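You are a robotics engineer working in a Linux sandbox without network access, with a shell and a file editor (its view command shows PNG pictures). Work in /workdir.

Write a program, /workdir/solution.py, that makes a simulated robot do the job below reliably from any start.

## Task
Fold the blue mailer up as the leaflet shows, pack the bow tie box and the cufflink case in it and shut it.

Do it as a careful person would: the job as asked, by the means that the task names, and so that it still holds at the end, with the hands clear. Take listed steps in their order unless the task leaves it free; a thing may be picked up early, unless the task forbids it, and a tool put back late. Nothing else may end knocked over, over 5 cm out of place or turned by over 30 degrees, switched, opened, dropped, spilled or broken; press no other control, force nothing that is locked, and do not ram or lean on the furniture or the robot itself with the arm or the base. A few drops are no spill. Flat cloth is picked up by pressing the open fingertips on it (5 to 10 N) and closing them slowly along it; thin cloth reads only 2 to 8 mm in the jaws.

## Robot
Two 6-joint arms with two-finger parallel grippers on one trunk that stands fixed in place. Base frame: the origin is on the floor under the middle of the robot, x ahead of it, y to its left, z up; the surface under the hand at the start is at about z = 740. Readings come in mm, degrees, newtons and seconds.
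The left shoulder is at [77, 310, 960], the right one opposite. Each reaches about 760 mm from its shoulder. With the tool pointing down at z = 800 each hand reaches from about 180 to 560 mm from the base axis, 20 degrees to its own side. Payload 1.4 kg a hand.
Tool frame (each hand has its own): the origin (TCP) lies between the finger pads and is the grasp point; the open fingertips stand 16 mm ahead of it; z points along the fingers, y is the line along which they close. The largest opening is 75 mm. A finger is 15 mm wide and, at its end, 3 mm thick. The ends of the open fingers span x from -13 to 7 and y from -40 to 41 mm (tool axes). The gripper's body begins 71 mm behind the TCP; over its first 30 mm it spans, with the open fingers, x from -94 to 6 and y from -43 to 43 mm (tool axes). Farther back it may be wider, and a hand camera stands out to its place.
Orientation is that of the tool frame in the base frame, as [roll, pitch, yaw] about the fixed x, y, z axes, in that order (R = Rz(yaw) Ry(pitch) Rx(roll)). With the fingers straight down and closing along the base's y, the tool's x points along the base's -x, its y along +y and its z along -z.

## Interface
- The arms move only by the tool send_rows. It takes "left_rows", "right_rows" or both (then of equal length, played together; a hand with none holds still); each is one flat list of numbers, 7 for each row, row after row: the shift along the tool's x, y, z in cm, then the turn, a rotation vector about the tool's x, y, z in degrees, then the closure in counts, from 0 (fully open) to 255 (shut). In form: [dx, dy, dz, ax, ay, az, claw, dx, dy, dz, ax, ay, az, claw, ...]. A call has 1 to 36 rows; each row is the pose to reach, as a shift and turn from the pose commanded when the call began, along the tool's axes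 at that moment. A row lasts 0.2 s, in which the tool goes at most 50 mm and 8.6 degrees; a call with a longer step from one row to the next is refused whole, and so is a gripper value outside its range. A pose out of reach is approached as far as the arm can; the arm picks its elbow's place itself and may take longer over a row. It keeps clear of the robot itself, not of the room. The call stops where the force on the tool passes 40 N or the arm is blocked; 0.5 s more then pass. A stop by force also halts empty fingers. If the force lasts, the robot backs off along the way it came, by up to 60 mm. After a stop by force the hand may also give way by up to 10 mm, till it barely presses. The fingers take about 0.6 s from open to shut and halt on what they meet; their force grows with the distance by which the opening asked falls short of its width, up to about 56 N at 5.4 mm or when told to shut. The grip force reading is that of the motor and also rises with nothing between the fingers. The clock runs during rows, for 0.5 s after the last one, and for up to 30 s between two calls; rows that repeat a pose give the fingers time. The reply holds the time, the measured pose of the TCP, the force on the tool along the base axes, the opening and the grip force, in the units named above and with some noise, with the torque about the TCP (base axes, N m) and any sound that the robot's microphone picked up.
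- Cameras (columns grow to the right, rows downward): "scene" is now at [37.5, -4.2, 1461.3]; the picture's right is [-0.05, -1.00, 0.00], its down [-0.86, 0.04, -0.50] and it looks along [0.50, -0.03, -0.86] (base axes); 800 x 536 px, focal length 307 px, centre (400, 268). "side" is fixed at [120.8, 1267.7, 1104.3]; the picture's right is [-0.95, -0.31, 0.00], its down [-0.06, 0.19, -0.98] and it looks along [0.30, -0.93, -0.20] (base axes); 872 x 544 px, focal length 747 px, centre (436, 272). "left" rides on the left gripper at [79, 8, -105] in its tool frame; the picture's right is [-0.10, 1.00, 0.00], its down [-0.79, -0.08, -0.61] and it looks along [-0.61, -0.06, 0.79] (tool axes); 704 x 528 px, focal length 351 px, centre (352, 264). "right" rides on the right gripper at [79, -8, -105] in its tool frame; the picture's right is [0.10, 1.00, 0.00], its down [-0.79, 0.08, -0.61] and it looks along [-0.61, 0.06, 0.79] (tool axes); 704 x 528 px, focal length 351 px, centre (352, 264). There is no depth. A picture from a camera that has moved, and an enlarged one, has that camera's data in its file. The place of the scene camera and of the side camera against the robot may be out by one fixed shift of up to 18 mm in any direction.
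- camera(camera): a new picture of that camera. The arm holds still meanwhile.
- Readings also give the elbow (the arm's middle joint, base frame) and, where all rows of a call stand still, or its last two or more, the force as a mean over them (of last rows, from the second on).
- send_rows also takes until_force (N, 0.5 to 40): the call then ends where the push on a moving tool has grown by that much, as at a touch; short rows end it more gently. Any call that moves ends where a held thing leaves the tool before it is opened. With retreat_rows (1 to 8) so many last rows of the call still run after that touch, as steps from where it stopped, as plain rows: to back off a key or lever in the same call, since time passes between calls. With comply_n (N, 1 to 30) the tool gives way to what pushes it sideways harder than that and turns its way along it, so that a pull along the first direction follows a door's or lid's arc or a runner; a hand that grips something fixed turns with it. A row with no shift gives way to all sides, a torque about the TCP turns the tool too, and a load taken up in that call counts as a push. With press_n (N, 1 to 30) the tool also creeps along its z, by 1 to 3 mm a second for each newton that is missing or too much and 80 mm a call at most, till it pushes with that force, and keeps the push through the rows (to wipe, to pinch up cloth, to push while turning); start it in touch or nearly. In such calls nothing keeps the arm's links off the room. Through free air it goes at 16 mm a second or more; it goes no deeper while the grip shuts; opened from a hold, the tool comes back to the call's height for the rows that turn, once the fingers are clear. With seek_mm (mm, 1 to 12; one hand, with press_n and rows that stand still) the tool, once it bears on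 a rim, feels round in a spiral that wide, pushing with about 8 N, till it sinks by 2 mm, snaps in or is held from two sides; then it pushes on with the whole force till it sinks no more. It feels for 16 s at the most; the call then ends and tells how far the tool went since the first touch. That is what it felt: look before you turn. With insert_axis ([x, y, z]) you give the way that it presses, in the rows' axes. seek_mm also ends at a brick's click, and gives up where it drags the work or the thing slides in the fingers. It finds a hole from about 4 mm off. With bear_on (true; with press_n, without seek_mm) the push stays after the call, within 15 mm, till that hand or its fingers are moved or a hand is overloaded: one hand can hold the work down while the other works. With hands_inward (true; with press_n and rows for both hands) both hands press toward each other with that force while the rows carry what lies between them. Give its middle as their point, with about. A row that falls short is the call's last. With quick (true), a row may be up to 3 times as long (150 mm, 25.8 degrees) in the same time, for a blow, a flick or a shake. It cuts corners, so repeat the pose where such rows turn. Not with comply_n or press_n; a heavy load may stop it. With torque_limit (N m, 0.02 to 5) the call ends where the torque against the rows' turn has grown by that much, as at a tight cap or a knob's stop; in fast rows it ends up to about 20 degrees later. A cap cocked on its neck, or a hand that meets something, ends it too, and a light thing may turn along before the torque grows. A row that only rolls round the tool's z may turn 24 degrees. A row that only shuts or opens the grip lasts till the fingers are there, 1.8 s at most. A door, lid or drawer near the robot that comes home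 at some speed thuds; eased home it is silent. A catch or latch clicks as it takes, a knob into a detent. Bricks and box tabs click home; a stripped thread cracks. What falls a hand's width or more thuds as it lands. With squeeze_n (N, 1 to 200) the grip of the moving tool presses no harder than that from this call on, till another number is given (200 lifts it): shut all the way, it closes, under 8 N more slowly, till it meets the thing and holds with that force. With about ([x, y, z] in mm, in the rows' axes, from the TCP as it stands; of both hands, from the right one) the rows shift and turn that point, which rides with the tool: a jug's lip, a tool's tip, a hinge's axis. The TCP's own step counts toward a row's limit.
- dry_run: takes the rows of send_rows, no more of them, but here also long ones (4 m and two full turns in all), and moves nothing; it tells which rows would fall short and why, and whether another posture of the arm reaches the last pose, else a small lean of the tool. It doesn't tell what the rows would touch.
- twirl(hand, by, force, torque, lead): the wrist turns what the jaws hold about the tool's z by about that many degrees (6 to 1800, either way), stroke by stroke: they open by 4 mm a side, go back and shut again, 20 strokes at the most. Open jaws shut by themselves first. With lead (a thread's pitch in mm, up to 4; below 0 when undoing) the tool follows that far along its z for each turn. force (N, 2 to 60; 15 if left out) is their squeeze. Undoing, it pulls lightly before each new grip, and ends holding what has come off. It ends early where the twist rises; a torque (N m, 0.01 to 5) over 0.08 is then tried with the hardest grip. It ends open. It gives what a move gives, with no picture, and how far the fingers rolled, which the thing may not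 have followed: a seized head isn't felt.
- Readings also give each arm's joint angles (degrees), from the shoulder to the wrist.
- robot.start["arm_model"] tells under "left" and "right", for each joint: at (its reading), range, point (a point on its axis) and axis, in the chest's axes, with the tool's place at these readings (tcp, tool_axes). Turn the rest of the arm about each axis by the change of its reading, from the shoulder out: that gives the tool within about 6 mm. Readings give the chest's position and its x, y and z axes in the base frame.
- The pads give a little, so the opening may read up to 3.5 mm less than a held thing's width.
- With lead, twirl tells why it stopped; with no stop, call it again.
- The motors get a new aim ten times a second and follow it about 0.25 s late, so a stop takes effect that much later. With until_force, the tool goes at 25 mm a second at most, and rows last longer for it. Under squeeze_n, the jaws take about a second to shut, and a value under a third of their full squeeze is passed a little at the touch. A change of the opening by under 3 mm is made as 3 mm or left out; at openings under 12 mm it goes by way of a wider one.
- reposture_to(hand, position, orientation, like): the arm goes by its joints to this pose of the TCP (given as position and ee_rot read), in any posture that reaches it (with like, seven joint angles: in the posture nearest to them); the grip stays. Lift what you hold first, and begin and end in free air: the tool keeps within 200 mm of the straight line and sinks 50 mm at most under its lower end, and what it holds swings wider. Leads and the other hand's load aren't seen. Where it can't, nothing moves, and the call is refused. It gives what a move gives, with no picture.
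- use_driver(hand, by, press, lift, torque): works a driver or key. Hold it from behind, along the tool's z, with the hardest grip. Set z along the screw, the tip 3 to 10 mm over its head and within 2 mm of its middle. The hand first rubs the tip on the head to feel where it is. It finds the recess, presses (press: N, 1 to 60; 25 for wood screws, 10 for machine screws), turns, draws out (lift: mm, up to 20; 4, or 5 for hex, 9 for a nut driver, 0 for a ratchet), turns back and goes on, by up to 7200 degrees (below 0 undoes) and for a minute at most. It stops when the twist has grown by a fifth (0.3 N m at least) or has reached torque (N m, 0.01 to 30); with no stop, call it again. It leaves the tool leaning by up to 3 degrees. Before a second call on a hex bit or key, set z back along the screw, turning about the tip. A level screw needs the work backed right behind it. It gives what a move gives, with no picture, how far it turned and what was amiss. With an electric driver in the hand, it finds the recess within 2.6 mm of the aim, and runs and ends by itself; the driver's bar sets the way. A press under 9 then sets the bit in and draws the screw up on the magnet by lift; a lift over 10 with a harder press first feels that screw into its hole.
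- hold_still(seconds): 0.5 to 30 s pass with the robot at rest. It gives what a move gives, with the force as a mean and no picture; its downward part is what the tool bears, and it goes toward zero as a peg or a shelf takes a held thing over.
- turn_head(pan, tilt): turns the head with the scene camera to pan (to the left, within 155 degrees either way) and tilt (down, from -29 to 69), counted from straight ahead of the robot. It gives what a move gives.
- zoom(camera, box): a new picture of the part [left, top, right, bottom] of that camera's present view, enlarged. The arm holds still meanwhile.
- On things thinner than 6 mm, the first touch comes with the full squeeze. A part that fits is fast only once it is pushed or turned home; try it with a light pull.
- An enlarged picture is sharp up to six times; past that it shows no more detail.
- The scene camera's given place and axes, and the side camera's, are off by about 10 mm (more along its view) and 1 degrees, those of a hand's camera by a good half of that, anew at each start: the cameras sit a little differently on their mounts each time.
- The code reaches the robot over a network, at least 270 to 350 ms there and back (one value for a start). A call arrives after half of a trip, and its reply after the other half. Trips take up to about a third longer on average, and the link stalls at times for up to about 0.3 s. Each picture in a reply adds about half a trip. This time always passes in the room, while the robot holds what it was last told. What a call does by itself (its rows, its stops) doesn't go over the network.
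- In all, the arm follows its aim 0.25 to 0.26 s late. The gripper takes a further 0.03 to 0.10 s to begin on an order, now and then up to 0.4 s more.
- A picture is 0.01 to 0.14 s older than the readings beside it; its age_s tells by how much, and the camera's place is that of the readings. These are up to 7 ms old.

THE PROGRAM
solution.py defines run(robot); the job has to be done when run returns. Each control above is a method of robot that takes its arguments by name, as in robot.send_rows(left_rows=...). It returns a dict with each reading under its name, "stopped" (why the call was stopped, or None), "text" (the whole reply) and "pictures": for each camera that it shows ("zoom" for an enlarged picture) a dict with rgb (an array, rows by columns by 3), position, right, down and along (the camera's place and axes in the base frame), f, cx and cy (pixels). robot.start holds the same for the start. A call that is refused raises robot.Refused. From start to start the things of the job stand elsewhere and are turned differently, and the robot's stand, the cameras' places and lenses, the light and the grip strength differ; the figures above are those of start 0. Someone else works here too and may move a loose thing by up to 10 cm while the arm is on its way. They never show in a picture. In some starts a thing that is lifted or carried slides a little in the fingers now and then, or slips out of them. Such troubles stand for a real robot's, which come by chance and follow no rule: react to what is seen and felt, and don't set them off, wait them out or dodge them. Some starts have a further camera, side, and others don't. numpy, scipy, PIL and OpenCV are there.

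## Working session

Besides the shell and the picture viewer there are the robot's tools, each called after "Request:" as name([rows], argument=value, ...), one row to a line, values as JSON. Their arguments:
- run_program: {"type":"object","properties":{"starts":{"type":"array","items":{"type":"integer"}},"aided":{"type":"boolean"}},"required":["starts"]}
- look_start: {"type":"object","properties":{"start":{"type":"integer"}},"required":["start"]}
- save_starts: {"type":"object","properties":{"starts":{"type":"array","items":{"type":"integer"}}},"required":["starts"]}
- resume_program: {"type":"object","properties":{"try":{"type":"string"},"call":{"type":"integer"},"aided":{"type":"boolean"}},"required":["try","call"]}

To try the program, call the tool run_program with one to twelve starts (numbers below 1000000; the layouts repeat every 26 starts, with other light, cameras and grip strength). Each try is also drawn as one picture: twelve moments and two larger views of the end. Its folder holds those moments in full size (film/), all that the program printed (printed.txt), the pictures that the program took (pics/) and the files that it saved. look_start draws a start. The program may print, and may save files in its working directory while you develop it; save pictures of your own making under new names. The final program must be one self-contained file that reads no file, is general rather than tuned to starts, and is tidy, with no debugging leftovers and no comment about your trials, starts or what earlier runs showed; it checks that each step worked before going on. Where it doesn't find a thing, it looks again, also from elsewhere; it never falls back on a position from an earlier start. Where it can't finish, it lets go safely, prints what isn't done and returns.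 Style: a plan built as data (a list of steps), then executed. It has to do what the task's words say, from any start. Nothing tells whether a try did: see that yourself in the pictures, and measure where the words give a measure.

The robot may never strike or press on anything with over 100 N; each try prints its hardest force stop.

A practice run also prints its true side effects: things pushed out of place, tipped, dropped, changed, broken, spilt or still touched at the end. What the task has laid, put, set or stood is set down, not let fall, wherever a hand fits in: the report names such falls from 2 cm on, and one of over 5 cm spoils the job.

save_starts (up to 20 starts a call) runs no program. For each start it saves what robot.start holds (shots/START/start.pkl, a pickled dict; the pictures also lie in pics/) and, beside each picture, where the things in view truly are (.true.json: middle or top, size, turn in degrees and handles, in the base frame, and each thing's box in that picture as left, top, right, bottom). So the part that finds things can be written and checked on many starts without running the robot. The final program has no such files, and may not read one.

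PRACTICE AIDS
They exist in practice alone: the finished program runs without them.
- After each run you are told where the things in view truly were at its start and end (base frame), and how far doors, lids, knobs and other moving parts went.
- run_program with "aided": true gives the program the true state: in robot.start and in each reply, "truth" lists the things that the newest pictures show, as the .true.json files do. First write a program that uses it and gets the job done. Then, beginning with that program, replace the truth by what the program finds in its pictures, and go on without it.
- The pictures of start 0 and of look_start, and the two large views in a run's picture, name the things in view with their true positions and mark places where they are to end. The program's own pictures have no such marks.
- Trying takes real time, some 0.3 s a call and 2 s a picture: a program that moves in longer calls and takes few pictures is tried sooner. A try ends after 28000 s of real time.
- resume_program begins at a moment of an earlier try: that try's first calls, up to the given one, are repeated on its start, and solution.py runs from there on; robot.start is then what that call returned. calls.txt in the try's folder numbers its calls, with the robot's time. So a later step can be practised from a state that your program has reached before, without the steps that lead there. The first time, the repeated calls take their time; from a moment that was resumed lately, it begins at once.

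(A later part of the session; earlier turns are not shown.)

```bash
cd /workdir && cat dev/dbg.py dev/full.py dev/mk.py dev/sum.py dev/lg.py dev/m.py dev/vv.py dev/ed.py
```

```text
# ================================================================ development only
import pickle, base64, time, traceback
np.set_printoptions(precision=1, suppress=True, linewidth=200)
SPY = None
def print(*a): SPY.log('PRINT', *a)
class Spy:
    def __init__(s, robot, n=0):
        s.r = robot; s.start = robot.start; s.Refused = robot.Refused; s.n = n; s.f = open('log.txt', 'w'); s.T = {}; s.now = {}; s.snaps = []; s.clock = 0; s.views = []; s.side = None; s.hasside = 'side' in robot.start.get('pictures', {}) or n > 0; s.note(robot.start)
    def log(s, *a): s.f.write('%d/%.0fs ' % (s.n, s.clock) + ' '.join(map(str, a)) + '\n'); s.f.flush()
    def note(s, r):
        s.clock = r.get('clock', s.clock)
        if r.get('truth'):
            s.now = {t['name'].replace('blue mailer', '').strip(): t for t in r['truth']}; s.T.update(s.now)
        s.last = r
        for l in r['text'].split('\n'):
            if l.startswith(('stopped', 'sound', 'heard')) or 'out of reach' in l: s.log('   !!', l[:170])
    def __getattr__(s, name):
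        def call(**k):
            r = getattr(s.r, name)(**k); s.n += 1; s.note(r); return r
        return call
def short(k):
    if isinstance(k, tuple): return 'lr'[k[1] > 0] + short(k[0])
    return {'lid': 'L', 'front': 'F', 'back': 'B', 'tuck': 'T'}.get(k) or ''.join(w[0] for w in k.split())
def true_angles(T):
    out = {}
    for k, v in T.items():
        if 'now' not in v: continue
        w = k.split(); s = {'left': LEFT, 'right': RIGHT}.get(w[0]); n = ' '.join(w[1:] if s else w)
        n = {'front wall': 'front', 'back wall': 'back', 'tuck flap': 'tuck', 'lid wing': 'wing', 'outer wall': 'outer', 'wall top': 'top', 'inner wall': 'inner'}.get(n, n)
        out[(n, s) if s else n] = v['now']
    return out
def state(job, tag, *sides):
    s = job.rig.robot; m = job.mailer; only = getattr(job, 'only', None)
    t = ' '.join('%s=%.0f' % (short(k), v) for k, v in true_angles(s.now).items() if abs(v) > 2 and (not only or short(k) in only))
    for n in ('', 'bow tie box', 'cufflink case'):
        T = s.now.get(n)
        if T and (n == '' or only and 'items' in only): t += ' %s%s y%.0f t%s' % (n[:3] or 'M', vec(*T['centre']), T['yaw'], T['tilt'])
    for side in sides:
        a = job.arms[side]; t = '%s%s F%s w%.1f ' % (a.name[0], m.local(a.tip), (a.push @ m.axes).round(), a.width) + t
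    s.log(tag, t)
def add_snap(tag, rgb):
    s = SPY; im = cv2.resize(rgb[:, :, ::-1], (450, 300), interpolation=cv2.INTER_AREA); im = ((im / 255.) ** 0.7 * 255).astype(np.uint8)
    cv2.putText(im, '%d %s' % (s.n, tag), (5, 20), 0, 0.6, (0, 255, 255), 2); cv2.imwrite('snap_%03d.jpg' % s.n, im)
def snap(job, tag, cam='side', at=(0, 0, 60), r=140):
    s = job.rig.robot; p = job.mailer.world(at)
    if cam == 'side' and s.hasside:
        if s.side is None:
            try: s.side = View(s.camera(camera='side')['pictures']['side'])
            except Exception: s.hasside = False; return snap(job, tag, cam, at, r)
        c = s.side; h = vec(1.3, .87) * r * c.scale(p); m = np.clip(c.project(p), h, c.size - h)
        v = View(s.zoom(camera='side', box=[int(x) for x in (*(m - h), *(m + h))])['pictures']['zoom'])
    else: v = job.rig.closeup(p, r)
    add_snap(tag, v.rgb)
def keep(kind, v, **k):
    pickle.dump(dict(kind=kind, n=SPY.n, png=cv2.imencode('.jpg', v.rgb, [1, 97])[1], f=v.focal, cx=v.centre[0] + .5, cy=v.centre[1] + .5, cam=tuple(v.camera), horizon=v.horizon, truth=dict(SPY.now), **k), open('view_%03d.pkl' % SPY.n, 'wb'))
_read = read_mailer
def read_mailer(view, guesses, groups):
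    t = time.process_time(); m, share = _read(view, guesses, groups); T = SPY.now.get(''); A = true_angles(SPY.now); keys = sum(groups, ())
    SPY.log('  see %.2f %s' % (share, vec(*(m[k] for k in PLACE))), 'err %s t%s' % (vec(m['x'] - T['centre'][0], m['y'] - T['centre'][1], wrap(m['yaw'] - T['yaw'])), T['tilt']) if T else '',
            ' '.join('%s=%.0f/%s' % (short(k), m[k], '%.0f' % A[k] if k in A else '?') for k in keys), ' '.join('%s!%.0f/%.0f' % (short(k), m[k], a) for k, a in A.items() if k not in keys and abs(a - m[k]) > 6))
    keep('mailer', view, guesses=[g.state for g in guesses], groups=groups, found=m.state); add_snap('see', view.rgb)
    return m, share
_fit_item = fit_item
def fit_item(view, item, near, mailer):
    b, share = _fit_item(view, item, near, mailer); T = SPY.now.get(item.name); M = SPY.T.get('')
    if b: SPY.log('  item %s %.2f %s' % (item.name[:3], share, vec(*(b[k] for k in PLACE))), 'err %s z%.0f t%s' % (vec(b['x'] - T['centre'][0], b['y'] - T['centre'][1], wrap(b['yaw'] - T['yaw'], 180)), T['centre'][2], T['tilt']) if T else '', 'uv %s' % mailer.local(b.origin)[:2] if mailer.floor_under(b.origin) else '')
    keep('item', view, item=item.name, near=near, mailer=mailer.state)
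    return b, share
_stray = stray_card
def stray_card(view, mailer, margin):
    a = _stray(view, mailer, margin)
    if margin > 5 and a > 250: SPY.log('  stray %.0f' % a); add_snap('stray', view.rgb)
    return a
def checkpoint(job, name):
    s = job.rig.robot; o = job.rig.overview
    d = dict(n=s.n, index=name, arms={k: dict(vars(a), model=dict(vars(a.model))) for k, a in job.arms.items()}, cam=tuple(o.camera), f=o.focal, c=o.centre, size=o.size,
             mailer=job.mailer.state, items={k.name: v.state for k, v in job.items.items()},
             rest={k: v for k, v in vars(job).items() if k not in ('rig', 'arms', 'mailer', 'items', 'unsure', 'only', 'shots')})
    pickle.dump(d, open('cp_%s.pkl' % name, 'wb'))
def begin(robot):
    global SPY
    d = pickle.loads(base64.b64decode(RESUME)) if RESUME else None
    SPY = spy = Spy(robot, d['n'] if d else 0)
    if d and 'left_joint angles' not in robot.start: spy.start = spy.hold_still(seconds=0.5)
    job = Job(spy); job.first = 0
    if d:
        for k, a in job.arms.items():
            m = d['arms'][k].pop('model'); vars(a).update(d['arms'][k]); a.strain = np.zeros(6); vars(a.model).update(m)
        job.rig.overview = View(dict(rgb=np.zeros((d['size'][1], d['size'][0], 3), np.uint8), f=d['f'], cx=d['c'][0] + .5, cy=d['c'][1] + .5), Camera(*d['cam']))
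        job.rig.overview.horizon = d['rest']['edge'] + 510; job.mailer = Mailer(d['mailer']); job.items = {i: Body(d['items'][i.name]) for i in ITEMS if i.name in d['items']}; vars(job).update(d['rest']); job.first = d.get('index', 0)
    return job
def trace(job, steps, snaps):
    """log the hands after each contact move in these plan steps; snaps: {step: (at, r)}"""
    play = Rig.play
    def traced(rig, *moves):
        for m in moves:
            play(rig, m)
            if job.step in steps and not m.free and job.mailer:
                state(job, '    .', *m.paths)
                if job.step in snaps: snap(job, 'step %d' % job.step, *snaps[job.step])
    Rig.play = traced
ONLY = {3: ('items',), 4: ('items',), 17: ('items',), 18: ('items',), 11: ('F', 'B', 'lfe', 'lbe'), 12: ('F', 'B', 'rfe', 'rbe'), 13: ('F', 'B', 'lo', 'lt', 'li'), 14: ('lo', 'lt', 'li'),
        15: ('F', 'B', 'ro', 'rt', 'ri'), 16: ('ro', 'rt', 'ri'), **{i: ('L', 'T', 'lw', 'rw') for i in (19, 20, 21)}}
def drive(job, stop=99, only=None):
    plan = make_plan(job)
    for i, step in list(enumerate(plan))[job.first:stop]:
        if only and i not in only: continue
        job.step = i; job.only = ONLY.get(i); SPY.log('[%d] %s' % (i, step.what))
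        try: ok = carry_out(job, step)
        except Exception: SPY.log('CRASH', traceback.format_exc()[-900:]); return
        if not ok: SPY.log('FAILED', i); return
        if job.mailer: checkpoint(job, i + 1)
    SPY.log('DONE')
def run(robot):
    j=begin(robot); trace(j,range(3,22),{}); drive(j)
import sys,glob,base64,pickle
src=''.join(open(f).read() for f in sorted(glob.glob('src/*.py')))
if len(sys.argv)>1:
    cp=''
    if len(sys.argv)>2:
        run,name=sys.argv[2].split(':'); f=glob.glob(f'runs/{run}'+('' if 'start' in run else '*')+f'/cp_{name}.pkl')[0]; raw=open(f,'rb').read(); cp=base64.b64encode(raw).decode()
        print('resume',f.split('/')[1],pickle.loads(raw)['n'])
    src+=open('dev/dbg.py').read()+f'RESUME = {cp!r}\n'+open(sys.argv[1]).read()
compile(src,'solution.py','exec'); open('solution.py','w').write(src)
import sys,glob,re,collections
n=sys.argv[1] if len(sys.argv)>1 else sorted(glob.glob('runs/*'))[-1][5:8]
for d in sorted(glob.glob(f'runs/{n}*'),key=lambda d:int(re.search(r'start(\d+)',d)[1])):
    try: L=open(d+'/log.txt').read().split('\n')[:-1]
    except Exception: print(d,'no log'); continue
    step=-1; sees=collections.Counter(); notes=[]; last=None
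    for l in L:
        m=re.search(r's \[(\d+)\]',l)
        if m: step=int(m[1])
        elif '  see' in l and 'side' not in l: sees[step]+=1
        elif ('PRINT' in l or '!!' in l or 'CRASH' in l) and 'click' not in l and 'left the tool' not in l:
            t=re.sub(r'^\S+ +(PRINT [^:]*: |!! )','',l)[:90]
            if (step,t[:30])!=last: notes.append(f'   {l.split("/")[0]} [{step}] {t}')
            last=(step,t[:30])
    print(d[5:],L[-1][:110],'| looks',' '.join(f'{k}:{v}' for k,v in sees.items() if v>(2 if k>18 else 1)))
    print('\n'.join(notes[:7]),end='\n' if notes else '')
"""lg.py RUN START step [step2]: the log of those plan steps"""
import sys,glob,re
d=glob.glob(f'runs/{sys.argv[1]}_start{sys.argv[2]}')[0]; a=int(sys.argv[3]); b=int(sys.argv[4]) if len(sys.argv)>4 else a; step=-1
for l in open(d+'/log.txt'):
    m=re.search(r's \[(\d+)\]',l)
    if m: step=int(m[1])
    if a<=step<=b: print(re.sub(r' +',' ',re.sub(r'/\d+s','',l.rstrip())).replace('[ ','[').replace(' ]',']').replace('. ',' ').replace('.]',']')[:190])
"""montage of snaps: m.py RUNDIR [first last | list]"""
import sys,glob,cv2,numpy as np
d=glob.glob(f'runs/{sys.argv[1]}'+('' if 'start' in sys.argv[1] else '*'))[0]; fs=sorted(glob.glob(d+'/snap_*.jpg')); a=[int(x) for x in sys.argv[2:]]
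n=lambda f:int(f[-7:-4])
if len(a)==2: fs=[f for f in fs if a[0]<=n(f)<=a[1]]
elif a: fs=[f for f in fs if n(f) in a]
L=[cv2.imread(f) for f in fs[:16]]; c=4 if len(L)>9 else 3; L+=[0*L[0]]*(-len(L)%c)
cv2.imwrite('view/s.png',np.vstack([np.hstack(L[i:i+c]) for i in range(0,len(L),c)]))
"""vv.py RUN n [n ...]: re-read saved mailer views with the current code and draw them"""
import sys,glob,pickle,time
G={}; exec(''.join(open(f).read() for f in sorted(glob.glob('src/*.py')))+open('dev/dbg.py').read(),G); globals().update(G)
def load(f):
    d=pickle.load(open(f,'rb')); return d,View(dict(rgb=cv2.imdecode(d['png'],1),f=d['f'],cx=d['cx'],cy=d['cy']),Camera(*d['cam']),d.get('horizon',np.inf))
def bright(v): return np.ascontiguousarray(((v.rgb[:,:,::-1]/255.)**0.7*255).astype(np.uint8))
def draw(v,m):
    im=bright(v); used,found,n,ok=match_rim(v,m,2); px=v.project(mailer_rim(m,v.camera.place).points[used])
    for p,o in zip(px,ok): cv2.circle(im,tuple(int(round(c)) for c in p),1,(0,255,0) if o else (0,0,255),-1)
    return im
def montage(ims,w=700):
    ims=[cv2.resize(i,(w,w*2//3),interpolation=cv2.INTER_AREA) for i in ims]; c=1 if len(ims)==1 else 2 if len(ims)<5 else 3; ims+=[0*ims[0]]*(-len(ims)%c)
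    cv2.imwrite('view/s.png',np.vstack([np.hstack(ims[i:i+c]) for i in range(0,len(ims),c)]))
if sys.argv[0].endswith('vv.py'):
    ims=[]
    for a in sys.argv[1:]:
        run,n=a.split(':')
        d,v=load(glob.glob(f'runs/{run}'+('' if 'start' in run else '*')+f'/view_{int(n):03d}.pkl')[0])
        if d['kind']=='mailer':
            t=time.time(); m,share=_read(v,[Mailer(g) for g in d['guesses']],d['groups']); A=true_angles(d['truth'])
            sys.stdout.write('%s %.1fs %.2f %s %s\n'%(a,time.time()-t,share,vec(*(m[k] for k in PLACE)),' '.join('%s=%.0f/%.0f'%(short(k),m[k],x) for k,x in A.items() if abs(x)>2 or abs(m[k])>2)))
            ims.append(draw(v,m))
        else:
            it=[i for i in ITEMS if i.name==d['item']][0]; b,share=_fit_item(v,it,d['near'],Mailer(d['mailer'])); im=bright(v)
            if b:
                cv2.polylines(im,[np.round(v.project(b.world(np.pad(footprint(it),((0,0),(0,1)),constant_values=it.size[2]+Mailer(d['mailer']).floor_under(b.origin))))).astype(np.int32)],True,(0,255,0),1)
                sys.stdout.write('%s %.2f %s\n'%(a,share,vec(*(b[k] for k in PLACE))))
            ims.append(im)
    montage(ims,800 if len(ims)<5 else 560)
def sub(p,a,b,n=1):
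    p=P(p); s=open(p).read(); assert s.count(a)>=1,(p,a); open(p,'w').write(s.replace(a,b) if n==0 else s.replace(a,b,n))
def cut(p,a,b,new):
    p=P(p); s=open(p).read(); i=s.index(a); k=s.index(b,i+1) if b else len(s); open(p,'w').write(s[:i]+new+s[k:])
def P(p):
    import glob
    return glob.glob(f'src/{p}_*.py')[0] if isinstance(p,int) else p
```

```bash
cd /workdir && python3 dev/sum.py 052; python3 dev/lg.py 052 0 6 13 | cut -c1-170
```

```text
052_start0 228/543s FAILED 13 | looks 5:5 10:2 13:4
   186 [13] the mailer is no longer as it was seen
052_start2 141/283s FAILED 8 | looks 5:4
   111 [8] the mailer is not in view
052_start3 240/552s FAILED 13 | looks 10:2 13:4
   56 [3] the bow tie box is not in view
   115 [9] left hand out of reach, approached as far as the arm can: row 7 (row 7: the arm would meet
   115 [9] a move was stopped: out of reach
   116 [9] left hand out of reach, approached as far as the arm can: row 1 (row 1: the arm would meet
   198 [13] the mailer is no longer as it was seen
052_start5 349/696s FAILED 17 | looks 4:2 5:4 6:2 9:4 10:2 15:2
   140 [9] stopped in row 4 (left hand): the force on the tool passed its limit at 40 N (the readings
   140 [9] a move was stopped: stopped in row 4 (left hand): the force on the tool passed its limit a
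   238 [15] stopped in row 4 (right hand): the force on the tool passed its limit at 40 N (the reading
   238 [15] a move was stopped: stopped in row 4 (right hand): the force on the tool passed its limit 
   271 [17] the bow tie box is no longer where it was
   287 [17] the bow tie box is not in view
052_start10 131/191s FAILED 5 | looks 5:8
   67 [5] the blank cannot be reached with both hands
052_start12 110/205s FAILED 5 | looks 5:8
   81 [5] left hand out of reach, approached as far as the arm can: row 10 (row 10: the arm would me
   81 [5] a move was stopped: out of reach
   82 [5] left hand out of reach, approached as far as the arm can: row 3 (row 3: the arm would meet
78 [6] bend up the front wall
81  r[-44.6 -97.4 -0.9] F[1 -6 25] w74.8 M[410 -92 742] y-7 t0
82  r[-43.7 -82.3 21.4] F[-0 -6 18] w62.6 F=42 M[410 -92 741] y-7 t0
83  r[-39.3 -86.8 58.4] F[4 4 -0] w74.8 F=16 M[410 -91 742] y-7 t0
85 see 0.92 [406 -97 -7.1] err [-4 -6 -0.1] t0 F=16/16
85 [7] bend up the tuck flap
88  l[-35.6 269.9 -2.2] F[-2 2 25] w74.8 F=16 M[410 -91 742] y-7 t0
89  l[-35.9 261.1 19.1] F[-2 5 20] w59.7 T=40 F=16 M[410 -91 742] y-7 t0
90  l[-31.7 263.6 55.7] F[2 -1 -1] w75.1 T=16 F=16 M[410 -94 742] y-7 t0
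92 see 0.91 [406.2 -100.2 -6.8] err [-3.8 -6.2 0.2] t0 T=16/16
92 [8] raise the back wall
95  r[-2.1 -22.3 2.4] F[2 -3 18] w0.0 F=16 T=16 M[410 -94 741] y-7 t0
96  l[-2.5 57.8 59.8] F[0 2 2] w0.0 B=93 F=15 T=18 M[410 -94 741] y-7 t0
98  l[-6.5 15.5 29.1] F[-3 9 12] w0.0 B=146 F=15 L=-4 lbe=-26 rbe=-26 T=18 M[410 -94 741] y-7 t0
99  l[-0.7 146.4 95] F[0 0 -2] w0.0 F=15 B=86 T=17 rbe=-12 lbe=-12 M[410 -94 741] y-7 t0
100  r[-10 -80.1 82] F[3 -1 -4] w0.0 F=15 B=86 T=17 rbe=-12 lbe=-12 M[410 -94 742] y-7 t0
102 see 0.82 [406 -100.2 -6.8] err [-4 -6.2 0.2] t0 B=86/86 T=16/17 lbe=-12/-12 rbe=0/?
102 [9] raise the front wall
105  l[0.4 64.8 13] F[-5 2 2] w0.0 B=86 F=15 rbe=-12 lbe=-12 M[410 -94 742] y-7 t0
106  r[0.5 -90.2 29.8] F[1 -2 0] w2.6 B=84 F=36 rbe=-12 lbe=-12 M[411 -91 742] y-7 t0
107  r[1.2 -46 42.2] F[-2 -3 6] w2.6 B=84 F=103 rbe=-12 lbe=-12 M[410 -91 741] y-7 t0
109  r[0.4 -7.2 25.1] F[-2 -7 7] w22.9 B=80 F=138 rbe=-12 rfe=-5 lbe=-12 lfe=-5 M[410 -86 741] y-7 t0
110  l[-0.4 117.9 58.9] F[5 -2 -2] w0.0 r[1.1 -67.2 111.5] F[3 1 -2] w35.7 B=80 F=82 rbe=-12 lbe=-12 T=17 M[409 -87 742] y-7 t0
112 see 0.71 [406.1 -93.7 -6.9] err [-2.9 -6.7 0.1] t0 B=79/80 F=82/82 lfe=-2/-1 rfe=-2/-1
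112 [10] turn the mailer to face the robot
115  r[-1.3 -60.1 34.8] F[3 2 5] w2.0 F=87 B=79 lbe=-12 rbe=-12 M[409 -85 742] y-7 t0
116  r[-49.9 37.6 34] F[-4 -6 2] w2.0 F=87 B=74 lbe=-12 rbe=-12 M[423 -21 742] y-69 t0
117  r[-53.9 47.3 118.9] F[-1 -4 -3] w40.0 F=82 B=74 T=17 lbe=-12 M[423 -20 741] y-69 t0
119 see 0.97 [420.1 -26.5 -68.8] err [-2.9 -6.5 0.2] t0 B=72/? F=82/82
122  r[-1 -60.9 35.4] F[1 1 5] w2.3 F=86 B=73 rbe=-12 lbe=-12 M[426 -19 741] y-69 t0
123  r[-45.1 -45.4 35.5] F[4 -5 1] w2.0 F=88 B=73 rbe=-12 lbe=-12 M[427 6 741] y-90 t0
124  r[-39.7 -46.9 119.1] F[1 -0 -3] w40.0 F=82 B=73 T=17 rbe=-12 M[428 7 742] y-90 t0
126 see 0.95 [424.1 0.1 -89.8] err [-3.9 -6.9 0.2] t0 B=72/? F=83/? rbe!0/-12
126 [11] fold the left ears in
129  r[50.4 -63 32.1] F[-1 1 17] w2.3 F=87 B=73 lbe=-12 M[430 6 742] y-90 t0
133  l[-66 -31.7 19.1] F[-1 2 0] w0.0 lfe=146 F=87 lbe=-12 B=73 M[430 6 742] y-90 t0
134  l[-165.4 5.5 74.2] F[0 2 -4] w0.0 F=87 lfe=86 lbe=-12 B=73 M[430 6 742] y-90 t0
138  l[-67.2 32.1 25.7] F[-2 -3 2] w0.0 lbe=137 F=87 lfe=86 B=75 M[430 6 741] y-90 t0
139  l[-166.4 -2.2 72.8] F[1 2 -2] w0.0 F=87 lfe=86 lbe=80 B=75 M[430 6 741] y-90 t0
140  r[69.9 -62.3 115] F[-0 -1 -3] w40.3 lfe=86 lbe=80 F=82 M[430 6 741] y-90 t0
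142 see 0.94 [426.8 -0.9 -90] err [-3.2 -6.9 -0] t0 B=73/? F=83/? lfe=85/86 lbe=80/80 rbe!0/-12
142 [12] fold the right ears in
145  l[-51.2 -62.3 32.6] F[-0 1 18] w2.3 F=87 B=74 rbe=-12 M[433 6 742] y-90 t0
149  r[65.8 -32.6 21.7] F[1 1 1] w0.0 rfe=145 F=87 rbe=-12 B=74 M[433 6 742] y-90 t0
150  r[165.4 4.4 73.7] F[-3 -4 -0] w0.0 F=87 rfe=85 rbe=-12 B=74 M[433 6 742] y-90 t0
154  r[66.6 30.8 26.1] F[2 -3 2] w0.0 rbe=138 F=87 rfe=85 B=75 M[433 6 742] y-90 t0
155  r[165.9 -5.4 72.8] F[-2 -1 -1] w0.0 F=87 rfe=85 rbe=81 B=75 M[434 6 742] y-90 t0
156  l[-69.4 -60.8 115.8] F[0 -1 -3] w40.3 rfe=85 rbe=81 F=83 M[434 6 741] y-90 t0
158 see 0.97 [430 -0.4 -89.9] err [-4 -6.4 0.1] t0 B=74/? F=83/? rfe=85/85 rbe=81/81
158 [13] roll the left side wall in
161  r[51.5 -64.2 32] F[1 -0 16] w2.3 F=87 B=75 M[435 5 741] y-90 t0
164  l[-87.4 63.5 44.3] F[-1 6 -2] w0.0 F=90 B=92 M[435 6 744] y-90 t3
165  l[-179.9 78.1 65.5] F[3 -3 2] w0.0 F=87 B=86 M[435 6 742] y-90 t0
168  r[54.7 -61.2 39.4] F[-3 3 -1] w2.3 F=87 B=86 M[434 6 749] y-90 t4
169  l[-221.6 -9.1 6.2] F[-5 -1 0] w0.0 F=87 B=86 M[436 3 748] y-90 t4
170  r[56.9 -64.3 31.9] F[6 -2 17] w2.3 li=4 F=87 lt=4 lo=6 B=86 M[435 -1 742] y-90 t0
171  l[-88.8 -11.1 74.3] F[-4 -4 3] w70.2 lt=70 li=18 lo=90 F=88 B=82 M[435 -1 741] y-90 t0
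172  l[-92.5 -11.6 15.4] F[2 -0 3] w44.7 lo=90 li=83 lt=81 F=88 B=84 M[435 -1 741] y-90 t0
173  l[-92.5 -10.7 15.8] F[4 4 0] w8.7 lo=90 li=109 lt=71 F=87 B=84 M[435 0 742] y-90 t0
174  l[-92.3 -43.7 81.6] F[1 4 -1] w39.7 lt=69 F=87 li=110 lo=90 B=84 M[435 0 742] y-90 t0
175  r[70.3 -62.4 114.6] F[-2 2 -2] w40.3 li=66 lt=44 lo=60 F=82 M[435 1 741] y-90 t0
177 see 0.93 [431.2 -5.4 -90.4] err [-3.8 -6.4 -0.4] t0 B=82/? lo=52/50 lt=56/43 li=43/62
180  r[52 -64.9 30.9] F[2 -2 18] w2.0 F=87 B=82 li=62 M[435 1 741] y-90 t0
183  l[-88.7 68.7 51.5] F[-2 8 -1] w0.0 F=92 lo=52 li=61 lt=43 B=82 M[434 2 746] y-90 t5
184  l[-180 78.8 66.9] F[1 -4 -0] w0.0 F=87 lt=43 li=61 lo=51 B=82 M[434 2 742] y-90 t0
186 stray 2498
186 PRINT roll the left side wall in: the mailer is no longer as it was seen
187  l[-297 -31.6 107] F[-1 2 -4] w0.0 F=87 B=82 lt=43 li=61 M[434 2 742] y-90 t0
188  r[76 -62.7 148.9] F[0 -1 -3] w22.3 F=83 lt=43 B=82 li=61 lo=51 M[434 2 741] y-90 t0
189  l[-405.4 -144.2 170.4] F[-2 2 -1] w0.0 F=83 B=82 li=61 M[434 2 741] y-90 t0
191  r[395.9 -138.4 169.3] F[-2 1 -0] w22.3 lt=43 li=61 lo=51 M[434 2 741] y-90 t0
194 see 0.92 [431 -5.2 -89.9] err [-3 -7.2 0.1] t0 B=81/? lo=52/51 lt=57/43 li=43/61
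197  r[49.8 -63 32.1] F[-0 1 19] w2.3 F=87 B=80 li=61 M[437 1 741] y-90 t0
200  l[-89 70.7 50] F[-1 8 -2] w0.0 F=92 lo=51 li=61 lt=42 B=80 M[435 2 746] y-89 t4
201  l[-179.9 78.4 65.8] F[2 -6 1] w0.0 F=87 lt=42 li=61 lo=51 B=80 M[435 2 742] y-89 t0
203 stray 4361
203 PRINT roll the left side wall in: the mailer is no longer as it was seen
204  l[-295.2 -31.8 107.1] F[1 -0 -2] w0.0 F=87 B=80 lt=42 li=61 M[435 2 742] y-89 t0
205  r[76.3 -61.7 149.4] F[-0 -1 -4] w22.3 F=80 lt=42 B=80 li=61 lo=51 M[433 1 741] y-89 t0
206  l[-406.1 -139.1 170.3] F[-1 1 -2] w0.0 F=80 B=80 li=61 M[433 1 741] y-89 t0
208  r[394.6 -141.9 170.5] F[-1 0 -0] w22.3 lt=42 li=61 lo=51 M[433 1 741] y-89 t0
211 see 0.90 [429.4 -6 -89.1] err [-3.6 -7 -0.1] t0 B=79/? lo=53/51 lt=12/42 li=89/61 lbe!89/80
214  r[49.4 -62.5 32.7] F[2 -1 17] w2.3 F=87 B=79 li=61 M[436 0 741] y-89 t0
217  l[-89.1 71.3 50.9] F[-1 7 -1] w0.0 F=91 lo=50 li=61 lt=42 B=79 M[434 1 746] y-88 t4
218  l[-179.9 76.8 60.9] F[2 -2 0] w0.0 F=87 lt=42 li=61 lo=51 B=79 M[434 1 742] y-88 t0
220 stray 5671
220 PRINT roll the left side wall in: the mailer is no longer as it was seen
221  l[-296.3 -32 106.5] F[2 0 -3] w0.0 F=87 B=79 lt=42 li=61 M[434 1 742] y-88 t0
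222  r[75.3 -62.4 149.5] F[-0 -2 -3] w22.3 F=80 lt=42 B=78 li=61 lo=51 M[432 1 741] y-89 t0
223  l[-408.6 -131.5 170.8] F[-1 -1 -3] w0.0 F=80 B=78 li=61 M[432 1 741] y-89 t0
225  r[391.5 -144.7 171.3] F[2 6 1] w22.3 lt=42 li=61 lo=51 M[432 1 741] y-89 t0
228 see 0.88 [428.5 -6.3 -88.5] err [-3.5 -7.3 0.5] t0 B=77/? lo=53/51 lt=12/42 li=90/61 lbe!89/80
228 FAILED 13
```

```bash
cd /workdir && python3 dev/lg.py 052 3 8 13 | cut -c1-150 | grep -v '^\(2[0-9][0-9]\) ' | sed -n '1,30p;58,200p'; echo; python3 dev/lg.py 052 5 9 9 | cut -c1-150;  python3 dev/lg.py 052 5 13 17 | cut -c1-150
```

```text
99 [8] raise the back wall
102  l[1.3 -21.4 3.2] F[-1 -4 17] w0.0 F=15 T=16 M[405 98 741] y-178 t0
103  r[2.4 57.4 67.7] F[1 2 6] w0.0 B=93 F=14 T=18 M[405 98 741] y-178 t0
105  r[4.4 7.7 36.3] F[2 6 12] w0.0 B=146 F=14 L=-6 rbe=-26 lbe=-26 T=20 M[405 98 741] y-178 t0
106  r[-0.4 146.5 99.3] F[-2 -1 -2] w0.0 F=14 B=86 T=18 lbe=-12 rbe=-12 M[405 98 741] y-178 t0
107  l[7.8 -81.7 81.7] F[1 1 -2] w0.0 F=14 B=86 T=18 lbe=-12 rbe=-12 M[405 98 742] y-177 t0
109 see 0.83 [417.1 105 -178.2] err [12.1 7 -1.2] t0 B=86/86 T=17/18 lbe=0/? rbe=-13/-12
109 [9] raise the front wall
112  r[-0.8 63.9 11.9] F[4 3 2] w0.0 B=86 F=14 lbe=-12 rbe=-12 M[405 98 742] y-177 t0
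113  l[-0.5 -91.4 28.9] F[-4 -3 0] w2.5 B=84 F=37 lbe=-12 rbe=-12 M[406 96 741] y-177 t0
114  l[-1.9 -47.2 43.3] F[-2 -2 5] w2.5 B=85 F=103 lbe=-12 rbe=-12 M[405 95 742] y-177 t0
115 !! left hand out of reach, approached as far as the arm can: row 7 (row 7: the arm would meet the other arm; short by 5.0 mm and 0.0 degrees)
115 PRINT raise the front wall: a move was stopped: out of reach
116 !! left hand out of reach, approached as far as the arm can: row 1 (row 1: the arm would meet the other arm; short by 7.0 mm and 1.0 degrees)
117  l[1.8 0.5 74.4] F[-1 -2 -1] w43.1 B=91 F=109 lbe=-12 rbe=-12 T=17 M[403 91 763] y-176 t21
118  r[-0.6 102.1 111.5] F[-1 -1 -3] w0.0 F=91 B=94 T=17 lbe=-12 rbe=-12 M[407 55 756] y-179 t7
119  l[124.7 -285.2 127.1] F[-4 -1 0] w42.8 B=91 T=17 lbe=-12 rbe=-12 F=76 M[396 57 741] y-180 t0
121  r[143.6 504 169] F[-4 -0 1] w0.0 F=76 T=17 rbe=-12 B=86 M[396 57 741] y-179 t0
124 see 0.78 [409.3 64.1 -180.2] err [13.3 7.1 -1.2] t0 B=86/86 F=77/76 lfe=-3/-1 rfe=-2/-1
124 [10] turn the mailer to face the robot
127  l[-0.4 -60.3 35.2] F[-1 1 5] w2.1 F=87 B=82 rbe=-12 lbe=-12 M[397 55 741] y-180 t0
128  l[47.3 25.7 35.5] F[-0 -1 1] w2.1 F=87 B=77 rbe=-12 lbe=-12 M[407 7 742] y-112 t0
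129  l[49.3 32.8 120.7] F[-3 2 -1] w40.0 F=77 B=77 T=17 rbe=-12 lbe=-12 M[408 7 741] y-112 t0
131 see 0.95 [419.5 14.2 -112.7] err [11.5 7.2 -0.7] t0 B=76/? F=77/77
134  l[1 -60.5 37] F[-1 -1 5] w2.2 F=87 B=76 lbe=-12 rbe=-12 M[409 6 741] y-112 t0
135  l[33.5 -48.2 36.9] F[-3 -5 3] w2.2 F=87 B=75 lbe=-12 rbe=-12 M[412 -7 741] y-90 t0
136  l[26.7 -49.7 118.9] F[-0 -0 -2] w40.2 F=77 B=75 T=17 lbe=-12 M[412 -7 741] y-90 t0
138 see 0.97 [423.4 -0.2 -90.3] err [11.4 6.8 -0.3] t0 B=74/? F=77/? lbe!0/-12
138 [11] fold the left ears in
141  r[49.2 -62.1 32.7] F[-2 2 18] w2.2 F=87 B=75 lbe=-12 M[415 -8 742] y-90 t0
192  r[50.2 -62.1 30.4] F[-1 2 18] w2.1 F=87 B=81 li=61 M[423 -13 742] y-90 t0
195  l[-90.1 71.5 51.3] F[-1 8 -1] w0.0 F=90 lo=51 li=61 lt=39 B=81 M[420 -11 745] y-88 t3
196  l[-180.5 77.1 59.8] F[1 1 -2] w0.0 F=87 lt=39 li=61 lo=51 B=81 M[421 -11 742] y-88 t0
198 stray 4477
198 PRINT roll the left side wall in: the mailer is no longer as it was seen
199  l[-294.6 -31.7 106.6] F[1 0 -2] w0.0 F=87 B=81 lt=39 li=61 M[421 -11 742] y-89 t0

136 [9] raise the front wall
139  r[-2.7 60.5 12.1] F[2 1 1] w0.0 B=91 F=16 lbe=-25 rbe=-25 M[376 79 741] y-174 t0
140 !! stopped in row 4 (left hand): the force on the tool passed its limit at 40 N (the readings are from after the stop); the commanded pose is now 
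140 PRINT raise the front wall: a move was stopped: stopped in row 4 (left hand): the force on the tool passed its limit at 40 N (the readings are fro
141  l[-1.3 -157.5 125.1] F[0 1 -2] w55.9 B=91 lbe=-25 rbe=-25 F=16 M[376 79 741] y-174 t0
142  r[-0.4 100.9 118.5] F[4 -1 -1] w0.0 T=17 B=91 F=16 rbe=-25 lbe=-25 M[376 79 741] y-174 t0
143  l[78 -312.6 169.8] F[-5 -0 1] w55.9 T=17 B=91 rbe=-25 lbe=-25 F=16 M[376 79 741] y-174 t0
145  r[161.5 480.7 163.4] F[-3 1 0] w0.0 F=16 T=17 B=91 rbe=-25 M[376 79 741] y-174 t0
148 see 0.80 [398.6 94.6 -174.4] err [22.6 15.6 -0.4] t0 B=91/91 F=16/16 lfe=-1/0 rfe=-3/0
151  r[1.2 64.3 12.8] F[3 1 2] w0.0 B=91 F=16 lbe=-25 rbe=-25 M[376 79 741] y-174 t0
152  l[1.2 -89.7 29.2] F[-3 -1 -2] w2.4 B=87 F=36 lbe=-25 rbe=-25 M[376 76 742] y-174 t1
153  l[0.7 -48.3 40] F[4 -4 6] w2.4 B=87 F=104 lbe=-25 rbe=-25 M[376 76 741] y-174 t0
155  l[2.3 -10.3 24.4] F[2 -8 7] w23.0 B=78 F=139 lbe=-25 lfe=-6 rbe=-25 rfe=-6 M[375 71 741] y-174 t0
156  r[0.9 115.9 60.4] F[-4 -1 -1] w0.0 l[-0.2 -67.5 111.6] F[4 -1 -1] w35.5 B=80 F=82 lbe=-23 rbe=-24 T=16 M[375 72 741] y-174 t0
158 see 0.69 [397.8 88.4 -175] err [22.8 16.4 -1] t0 B=79/80 F=83/82 lfe=-1/-1 rfe=-0/-1
159 see 0.70 [397.7 88.4 -175] err [22.7 16.4 -1] t0 B=79/80 F=83/82 lfe=-2/-1 rfe=-1/-1
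160 see 0.71 [398 88.4 -175] err [23 16.4 -1] t0 B=79/80 F=83/82 lfe=-1/-1 rfe=-1/-1
206 [13] roll the left side wall in
209  r[52.5 -62.5 33.2] F[3 -1 19] w2.2 F=87 B=78 M[408 -18 742] y-90 t0
212  l[-87.9 63.8 44.7] F[-1 6 -2] w0.0 F=90 B=92 M[408 -18 744] y-90 t3
213  l[-179.4 74.6 58.6] F[2 -3 1] w0.0 F=87 B=91 M[408 -18 742] y-90 t0
216  r[55 -61 39.8] F[-3 2 -1] w2.2 F=87 B=91 M[408 -18 749] y-90 t4
217  l[-221.3 -10.2 6.3] F[-5 -1 3] w0.0 F=87 B=91 M[408 -20 749] y-90 t4
218  r[57.4 -63.2 33.4] F[6 -2 16] w2.2 li=4 F=88 lt=4 lo=7 B=90 M[407 -23 742] y-90 t0
219  l[-89.9 -9.5 71.8] F[0 2 2] w70.4 lt=79 li=11 lo=90 F=88 B=85 M[407 -23 741] y-90 t0
220  l[-90.1 -9.8 16.8] F[3 0 3] w43.9 lo=90 li=62 lt=98 F=88 B=86 M[407 -23 741] y-90 t0
221  l[-93.3 -9.3 16.4] F[3 2 -0] w8.3 lo=90 li=108 lt=72 F=88 B=86 M[408 -22 742] y-90 t0
222  l[-92.4 -42.8 81.2] F[2 4 -1] w40.5 lt=77 F=88 li=102 lo=90 B=86 M[408 -22 742] y-90 t0
223  r[69.8 -60.6 117.4] F[-1 -0 -3] w40.1 lt=77 li=102 lo=90 F=88 M[408 -21 741] y-90 t0
225 see 0.94 [428.5 -5.2 -90.8] err [20.5 15.8 -0.8] t0 B=85/? lo=89/90 lt=85/77 li=93/102
225 [14] click the left tabs home
228 !! heard: click, click
228  l[-92.4 -8.5 66.3] F[0 -0 17] w0.0 lt=86 li=94 lo=90 M[408 -21 742] y-90 t0
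229  l[-90.9 -3.7 132.3] F[-1 -3 -2] w0.0 lt=86 li=94 lo=90 M[408 -21 741] y-90 t0
231 see 0.92 [428.5 -5 -90.8] err [20.5 16 -0.8] t0 B=87/?
231 [15] roll the right side wall in
234  l[-51.4 -63.3 31.6] F[1 1 19] w2.2 F=88 B=88 M[408 -21 742] y-90 t1
237  l[-55.2 -60.6 39] F[3 3 -1] w2.2 F=88 B=88 M[408 -20 749] y-90 t4
238 !! stopped in row 4 (right hand): the force on the tool passed its limit at 40 N (the readings are from after the stop); the commanded pose is now
238 PRINT roll the right side wall in: a move was stopped: stopped in row 4 (right hand): the force on the tool passed its limit at 40 N (the readings
239  l[-81.7 -61.2 148.1] F[0 -1 -2] w22.3 ro=4 F=88 M[408 -18 742] y-90 t1
240  r[268.7 -33.2 105.5] F[-0 1 -2] w0.0 F=88 M[407 -18 741] y-91 t0
241  l[-402 -146.4 175.4] F[-1 5 1] w22.3 F=88 B=88 M[407 -18 741] y-91 t0
243  r[395.6 -131.6 170.5] F[-0 1 -2] w0.0 M[407 -18 741] y-91 t0
246 see 0.91 [427.8 -1 -91.3] err [20.8 17 -0.3] t0 B=87/? ro=2/0 rt=-0/1 ri=1/1
249  l[-51.1 -63.5 31.1] F[0 1 17] w2.2 F=88 B=88 M[407 -18 742] y-91 t1
252  l[-54.5 -60.9 38.1] F[4 3 -2] w2.2 F=88 B=88 M[407 -18 749] y-91 t4
253  r[222.5 -10.6 7.9] F[7 -1 2] w0.0 F=88 B=88 M[407 -16 749] y-91 t4
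254  l[-55.1 -65.1 31.1] F[-7 -4 18] w2.2 ri=4 F=88 rt=4 ro=7 B=88 M[406 -13 742] y-90 t0
255  r[90.1 -10.8 70.5] F[4 -4 3] w70.4 rt=83 ri=11 ro=90 F=88 M[406 -13 742] y-90 t0
256  r[90 -12.4 14.1] F[-2 -1 3] w43.9 ro=90 ri=61 rt=99 F=88 B=88 M[406 -13 742] y-90 t0
257  r[93.9 -11.2 14] F[-2 1 -0] w8.3 ro=90 ri=107 rt=73 F=88 B=88 M[407 -14 742] y-90 t0
258  r[95.3 -44.5 79.3] F[-3 4 -2] w40.5 rt=78 F=88 ri=102 ro=90 M[407 -14 742] y-90 t0
259  l[-69.5 -59.6 114.2] F[0 -0 -2] w40.1 rt=78 ri=101 ro=90 F=88 M[405 -16 741] y-91 t0
261 see 0.89 [425.6 0.6 -91.1] err [20.6 16.6 -0.1] t0 B=87/? ro=90/90 rt=86/78 ri=93/101
261 [16] click the right tabs home
264 !! heard: click, click
264  r[91.3 -9.1 68.9] F[-1 -0 19] w0.0 rt=87 ri=92 ro=90 M[405 -16 742] y-91 t0
265  r[89 -4.7 132.2] F[0 -0 -2] w0.0 rt=87 ri=92 ro=90 M[405 -16 741] y-91 t0
267 see 0.91 [426.3 0.4 -91] err [21.3 16.4 -0] t0 B=89/?
267 [17] pack the bow tie box
269 item bow 0.61 [360 456.7 119.9] err [17 7.7 -0.1] z749 t0
271 item bow 0.88 [367.4 471 119.7] err [24.4 22 -0.3] z749 t0
271 PRINT pack the bow tie box: the bow tie box is no longer where it was
272  l[-445.3 -68.9 196.7] F[2 -2 -3] w75.0 M[405 -16 741] y-91 t0 bow[343 449 749] y120 t0 cuf[354 -484 751] y-119 t0
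273  r[403.5 -129.5 240.1] F[-0 -0 -3] w0.0 M[405 -16 741] y-91 t0 bow[343 449 749] y120 t0 cuf[354 -484 751] y-119 t0
274  l[-397.3 -142.3 171.3] F[-2 2 1] w75.0 M[405 -16 741] y-91 t0 bow[343 449 749] y120 t0 cuf[354 -484 751] y-119 t0
276  r[403.3 -130.8 170.8] F[1 2 2] w0.0 M[405 -16 741] y-91 t0 bow[343 449 749] y120 t0 cuf[354 -484 751] y-119 t0
279 see 0.91 [426.3 0.4 -91.1] err [21.3 16.4 -0.1] t0 B=89/?
281 item bow 0.40 [352 470.6 120] err [9 21.6 -0] z749 t0
282 item bow 0.42 [367.9 442.9 119.9] err [24.9 -6.1 -0.1] z749 t0
284 item bow 0.40 [352.1 470.5 119.9] err [9.1 21.5 -0.1] z749 t0
285 item bow 0.42 [367.9 443 119.9] err [24.9 -6 -0.1] z749 t0
287 PRINT pack the bow tie box: the bow tie box is not in view
288  l[-396.8 -142.6 240.2] F[2 -0 -3] w75.0 M[405 -16 741] y-91 t0 bow[343 449 749] y120 t0 cuf[354 -484 751] y-119 t0
289  r[403.4 -129 241.5] F[-1 -1 -2] w0.0 M[405 -16 741] y-91 t0 bow[343 449 749] y120 t0 cuf[354 -484 751] y-119 t0
290  l[-396.7 -143.2 169.6] F[-1 1 3] w75.0 M[405 -16 741] y-91 t0 bow[343 449 749] y120 t0 cuf[354 -484 751] y-119 t0
292  r[404 -128.8 170.6] F[2 2 0] w0.0 M[405 -16 741] y-91 t0 bow[343 449 749] y120 t0 cuf[354 -484 751] y-119 t0
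295 item bow 0.38 [351.9 470.8 119.9] err [8.9 21.8 -0.1] z749 t0
296 item bow 0.41 [368 442.7 120] err [25 -6.3 -0] z749 t0
298 item bow 0.38 [351.9 470.7 119.9] err [8.9 21.7 -0.1] z749 t0
299 item bow 0.42 [367.9 442.9 119.9] err [24.9 -6.1 -0.1] z749 t0
301 PRINT pack the bow tie box: the bow tie box is not in view
302  l[-395.2 -142.5 240.2] F[0 -2 -3] w75.0 M[405 -16 741] y-91 t0 bow[343 449 749] y120 t0 cuf[354 -484 751] y-119 t0
303  r[403.2 -128.7 240.7] F[-1 -2 -3] w0.0 M[405 -16 741] y-91 t0 bow[343 449 749] y120 t0 cuf[354 -484 751] y-119 t0
304  l[-396.4 -142.5 169.8] F[-1 -1 3] w75.0 M[405 -16 741] y-91 t0 bow[343 449 749] y120 t0 cuf[354 -484 751] y-119 t0
306  r[403.2 -129.2 169.7] F[1 -0 2] w0.0 M[405 -16 741] y-91 t0 bow[343 449 749] y120 t0 cuf[354 -484 751] y-119 t0
309 item bow 0.41 [352.1 470.4 119.9] err [9.1 21.4 -0.1] z749 t0
310 item bow 0.41 [368 442.7 120] err [25 -6.3 -0] z749 t0
312 item bow 0.40 [352.2 470.2 119.9] err [9.2 21.2 -0.1] z749 t0
313 item bow 0.42 [368 442.9 120] err [25 -6.1 -0] z749 t0
315 PRINT pack the bow tie box: the bow tie box is not in view
316  l[-396 -143.4 240.1] F[1 0 -2] w75.0 M[405 -16 741] y-91 t0 bow[343 449 749] y120 t0 cuf[354 -484 751] y-119 t0
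317  r[403.2 -128.7 241.7] F[-1 -1 -3] w0.0 M[405 -16 741] y-91 t0 bow[343 449 749] y120 t0 cuf[354 -484 751] y-119 t0
318  l[-396.7 -142.7 169.8] F[-1 1 2] w75.0 M[405 -16 741] y-91 t0 bow[343 449 749] y120 t0 cuf[354 -484 751] y-119 t0
320  r[403.1 -128.5 170.1] F[1 -0 2] w0.0 M[405 -16 741] y-91 t0 bow[343 449 749] y120 t0 cuf[354 -484 751] y-119 t0
323 item bow 0.41 [352.1 470.5 119.9] err [9.1 21.5 -0.1] z749 t0
324 item bow 0.40 [368.1 442.6 120] err [25.1 -6.4 -0] z749 t0
326 item bow 0.41 [352.2 470.2 119.9] err [9.2 21.2 -0.1] z749 t0
327 item bow 0.41 [368 442.7 120] err [25 -6.3 -0] z749 t0
329 PRINT pack the bow tie box: the bow tie box is not in view
330  l[-395.6 -143.2 240.1] F[1 -1 -4] w75.0 M[405 -16 741] y-91 t0 bow[343 449 749] y120 t0 cuf[354 -484 751] y-119 t0
331  r[403.2 -128.3 241.6] F[-1 -1 -2] w0.0 M[405 -16 741] y-91 t0 bow[343 449 749] y120 t0 cuf[354 -484 751] y-119 t0
332  l[-396 -143.9 169.7] F[-1 1 2] w75.0 M[405 -16 741] y-91 t0 bow[343 449 749] y120 t0 cuf[354 -484 751] y-119 t0
334  r[403.3 -127.9 170.9] F[1 0 2] w0.0 M[405 -16 741] y-91 t0 bow[343 449 749] y120 t0 cuf[354 -484 751] y-119 t0
337 item bow 0.38 [351.9 470.8 119.9] err [8.9 21.8 -0.1] z749 t0
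338 item bow 0.40 [368.2 442.5 120] err [25.2 -6.5 -0] z749 t0
340 item bow 0.40 [352.1 470.3 119.9] err [9.1 21.3 -0.1] z749 t0
341 item bow 0.40 [368.1 442.6 120] err [25.1 -6.4 -0] z749 t0
343 PRINT pack the bow tie box: the bow tie box is not in view
344  l[-395.9 -142.4 241] F[1 -2 -4] w75.0 M[405 -16 741] y-91 t0 bow[343 449 749] y120 t0 cuf[354 -484 751] y-119 t0
345  r[402.8 -128.6 241.6] F[-2 -2 -3] w0.0 M[405 -16 741] y-91 t0 bow[343 449 749] y120 t0 cuf[354 -484 751] y-119 t0
346  l[-395.5 -143.7 169.8] F[-2 1 2] w75.0 M[405 -16 741] y-91 t0 bow[343 449 749] y120 t0 cuf[354 -484 751] y-119 t0
348  r[402.9 -127.9 170.4] F[1 1 2] w0.0 M[405 -16 741] y-91 t0 bow[343 449 749] y120 t0 cuf[354 -484 751] y-119 t0
349 FAILED 17
```

```bash
cd /workdir && ls runs/052_start5 | grep -v 'snap_\|view_\|cp_'; grep -n '^ *\(139\|140\|237\|238\)\b' runs/052_start5/calls.txt | cut -c1-600; grep 'PRINT.*40 N' runs/052_start5/log.txt | cut -c1-900; python3 dev/lg.py 052 3 13 13 | cut -c1-150 | head -20
```

```text
calls.txt
film
film.png
log.txt
pics
printed.txt
solution.py
139:139 272.0 s send_rows
140:140 273.5 s send_rows
237:237 543.9 s send_rows
238:238 545.4 s send_rows
140/274s PRINT raise the front wall: a move was stopped: stopped in row 4 (left hand): the force on the tool passed its limit at 40 N (the readings are from after the stop); the commanded pose is now the measured one
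238/545s PRINT roll the right side wall in: a move was stopped: stopped in row 4 (right hand): the force on the tool passed its limit at 40 N (the readings are from after the stop); the commanded pose is now the measured one
170 [13] roll the left side wall in
173  r[50.3 -61.3 33.6] F[2 1 17] w2.2 F=87 B=75 M[423 -8 741] y-89 t0
176  l[-87.7 65 46.5] F[-1 7 -2] w0.0 F=90 B=92 M[422 -8 745] y-89 t4
177  l[-178.5 79.2 60.8] F[-0 1 -0] w0.0 F=86 B=86 M[423 -8 742] y-89 t0
180  r[53.7 -58.9 41.1] F[-3 3 -1] w2.2 F=86 B=86 M[422 -8 749] y-89 t4
181  l[-222.5 -10.3 6.7] F[-7 0 1] w0.0 F=86 B=86 M[422 -9 749] y-89 t4
182  r[55.9 -63.9 33.4] F[5 -3 16] w2.2 li=4 F=87 lt=4 lo=7 B=86 M[420 -14 742] y-89 t0
183  l[-89.4 -11.3 73] F[-5 -4 4] w70.1 lt=65 li=27 lo=90 F=87 B=82 M[420 -14 741] y-89 t0
184  l[-92.4 -11.8 14.4] F[1 -0 3] w44.0 lo=90 li=94 lt=70 F=87 B=83 M[420 -14 741] y-89 t0
185  l[-92.3 -11.2 13.1] F[4 3 -0] w8.4 lo=90 li=110 lt=70 F=87 B=83 M[420 -13 742] y-89 t0
186  l[-93.4 -41.4 82.9] F[3 4 -2] w40.3 li=65 F=87 lt=41 lo=63 B=83 M[420 -13 742] y-89 t0
187  r[70.5 -60.1 114.4] F[-0 -3 -3] w40.2 li=66 lt=41 lo=63 F=77 M[420 -12 741] y-89 t0
189 see 0.90 [431 -5.3 -90] err [11 6.7 -1] t0 B=81/? lo=52/50 lt=54/39 li=40/61
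192  r[50.2 -62.1 30.4] F[-1 2 18] w2.1 F=87 B=81 li=61 M[423 -13 742] y-90 t0
195  l[-90.1 71.5 51.3] F[-1 8 -1] w0.0 F=90 lo=51 li=61 lt=39 B=81 M[420 -11 745] y-88 t3
196  l[-180.5 77.1 59.8] F[1 1 -2] w0.0 F=87 lt=39 li=61 lo=51 B=81 M[421 -11 742] y-88 t0
198 stray 4477
198 PRINT roll the left side wall in: the mailer is no longer as it was seen
199  l[-294.6 -31.7 106.6] F[1 0 -2] w0.0 F=87 B=81 lt=39 li=61 M[421 -11 742] y-89 t0
200  r[73.7 -63.1 149.7] F[-1 -0 -3] w22.1 F=75 lt=39 li=61 B=80 lo=50 M[420 -12 741] y-88 t0
```

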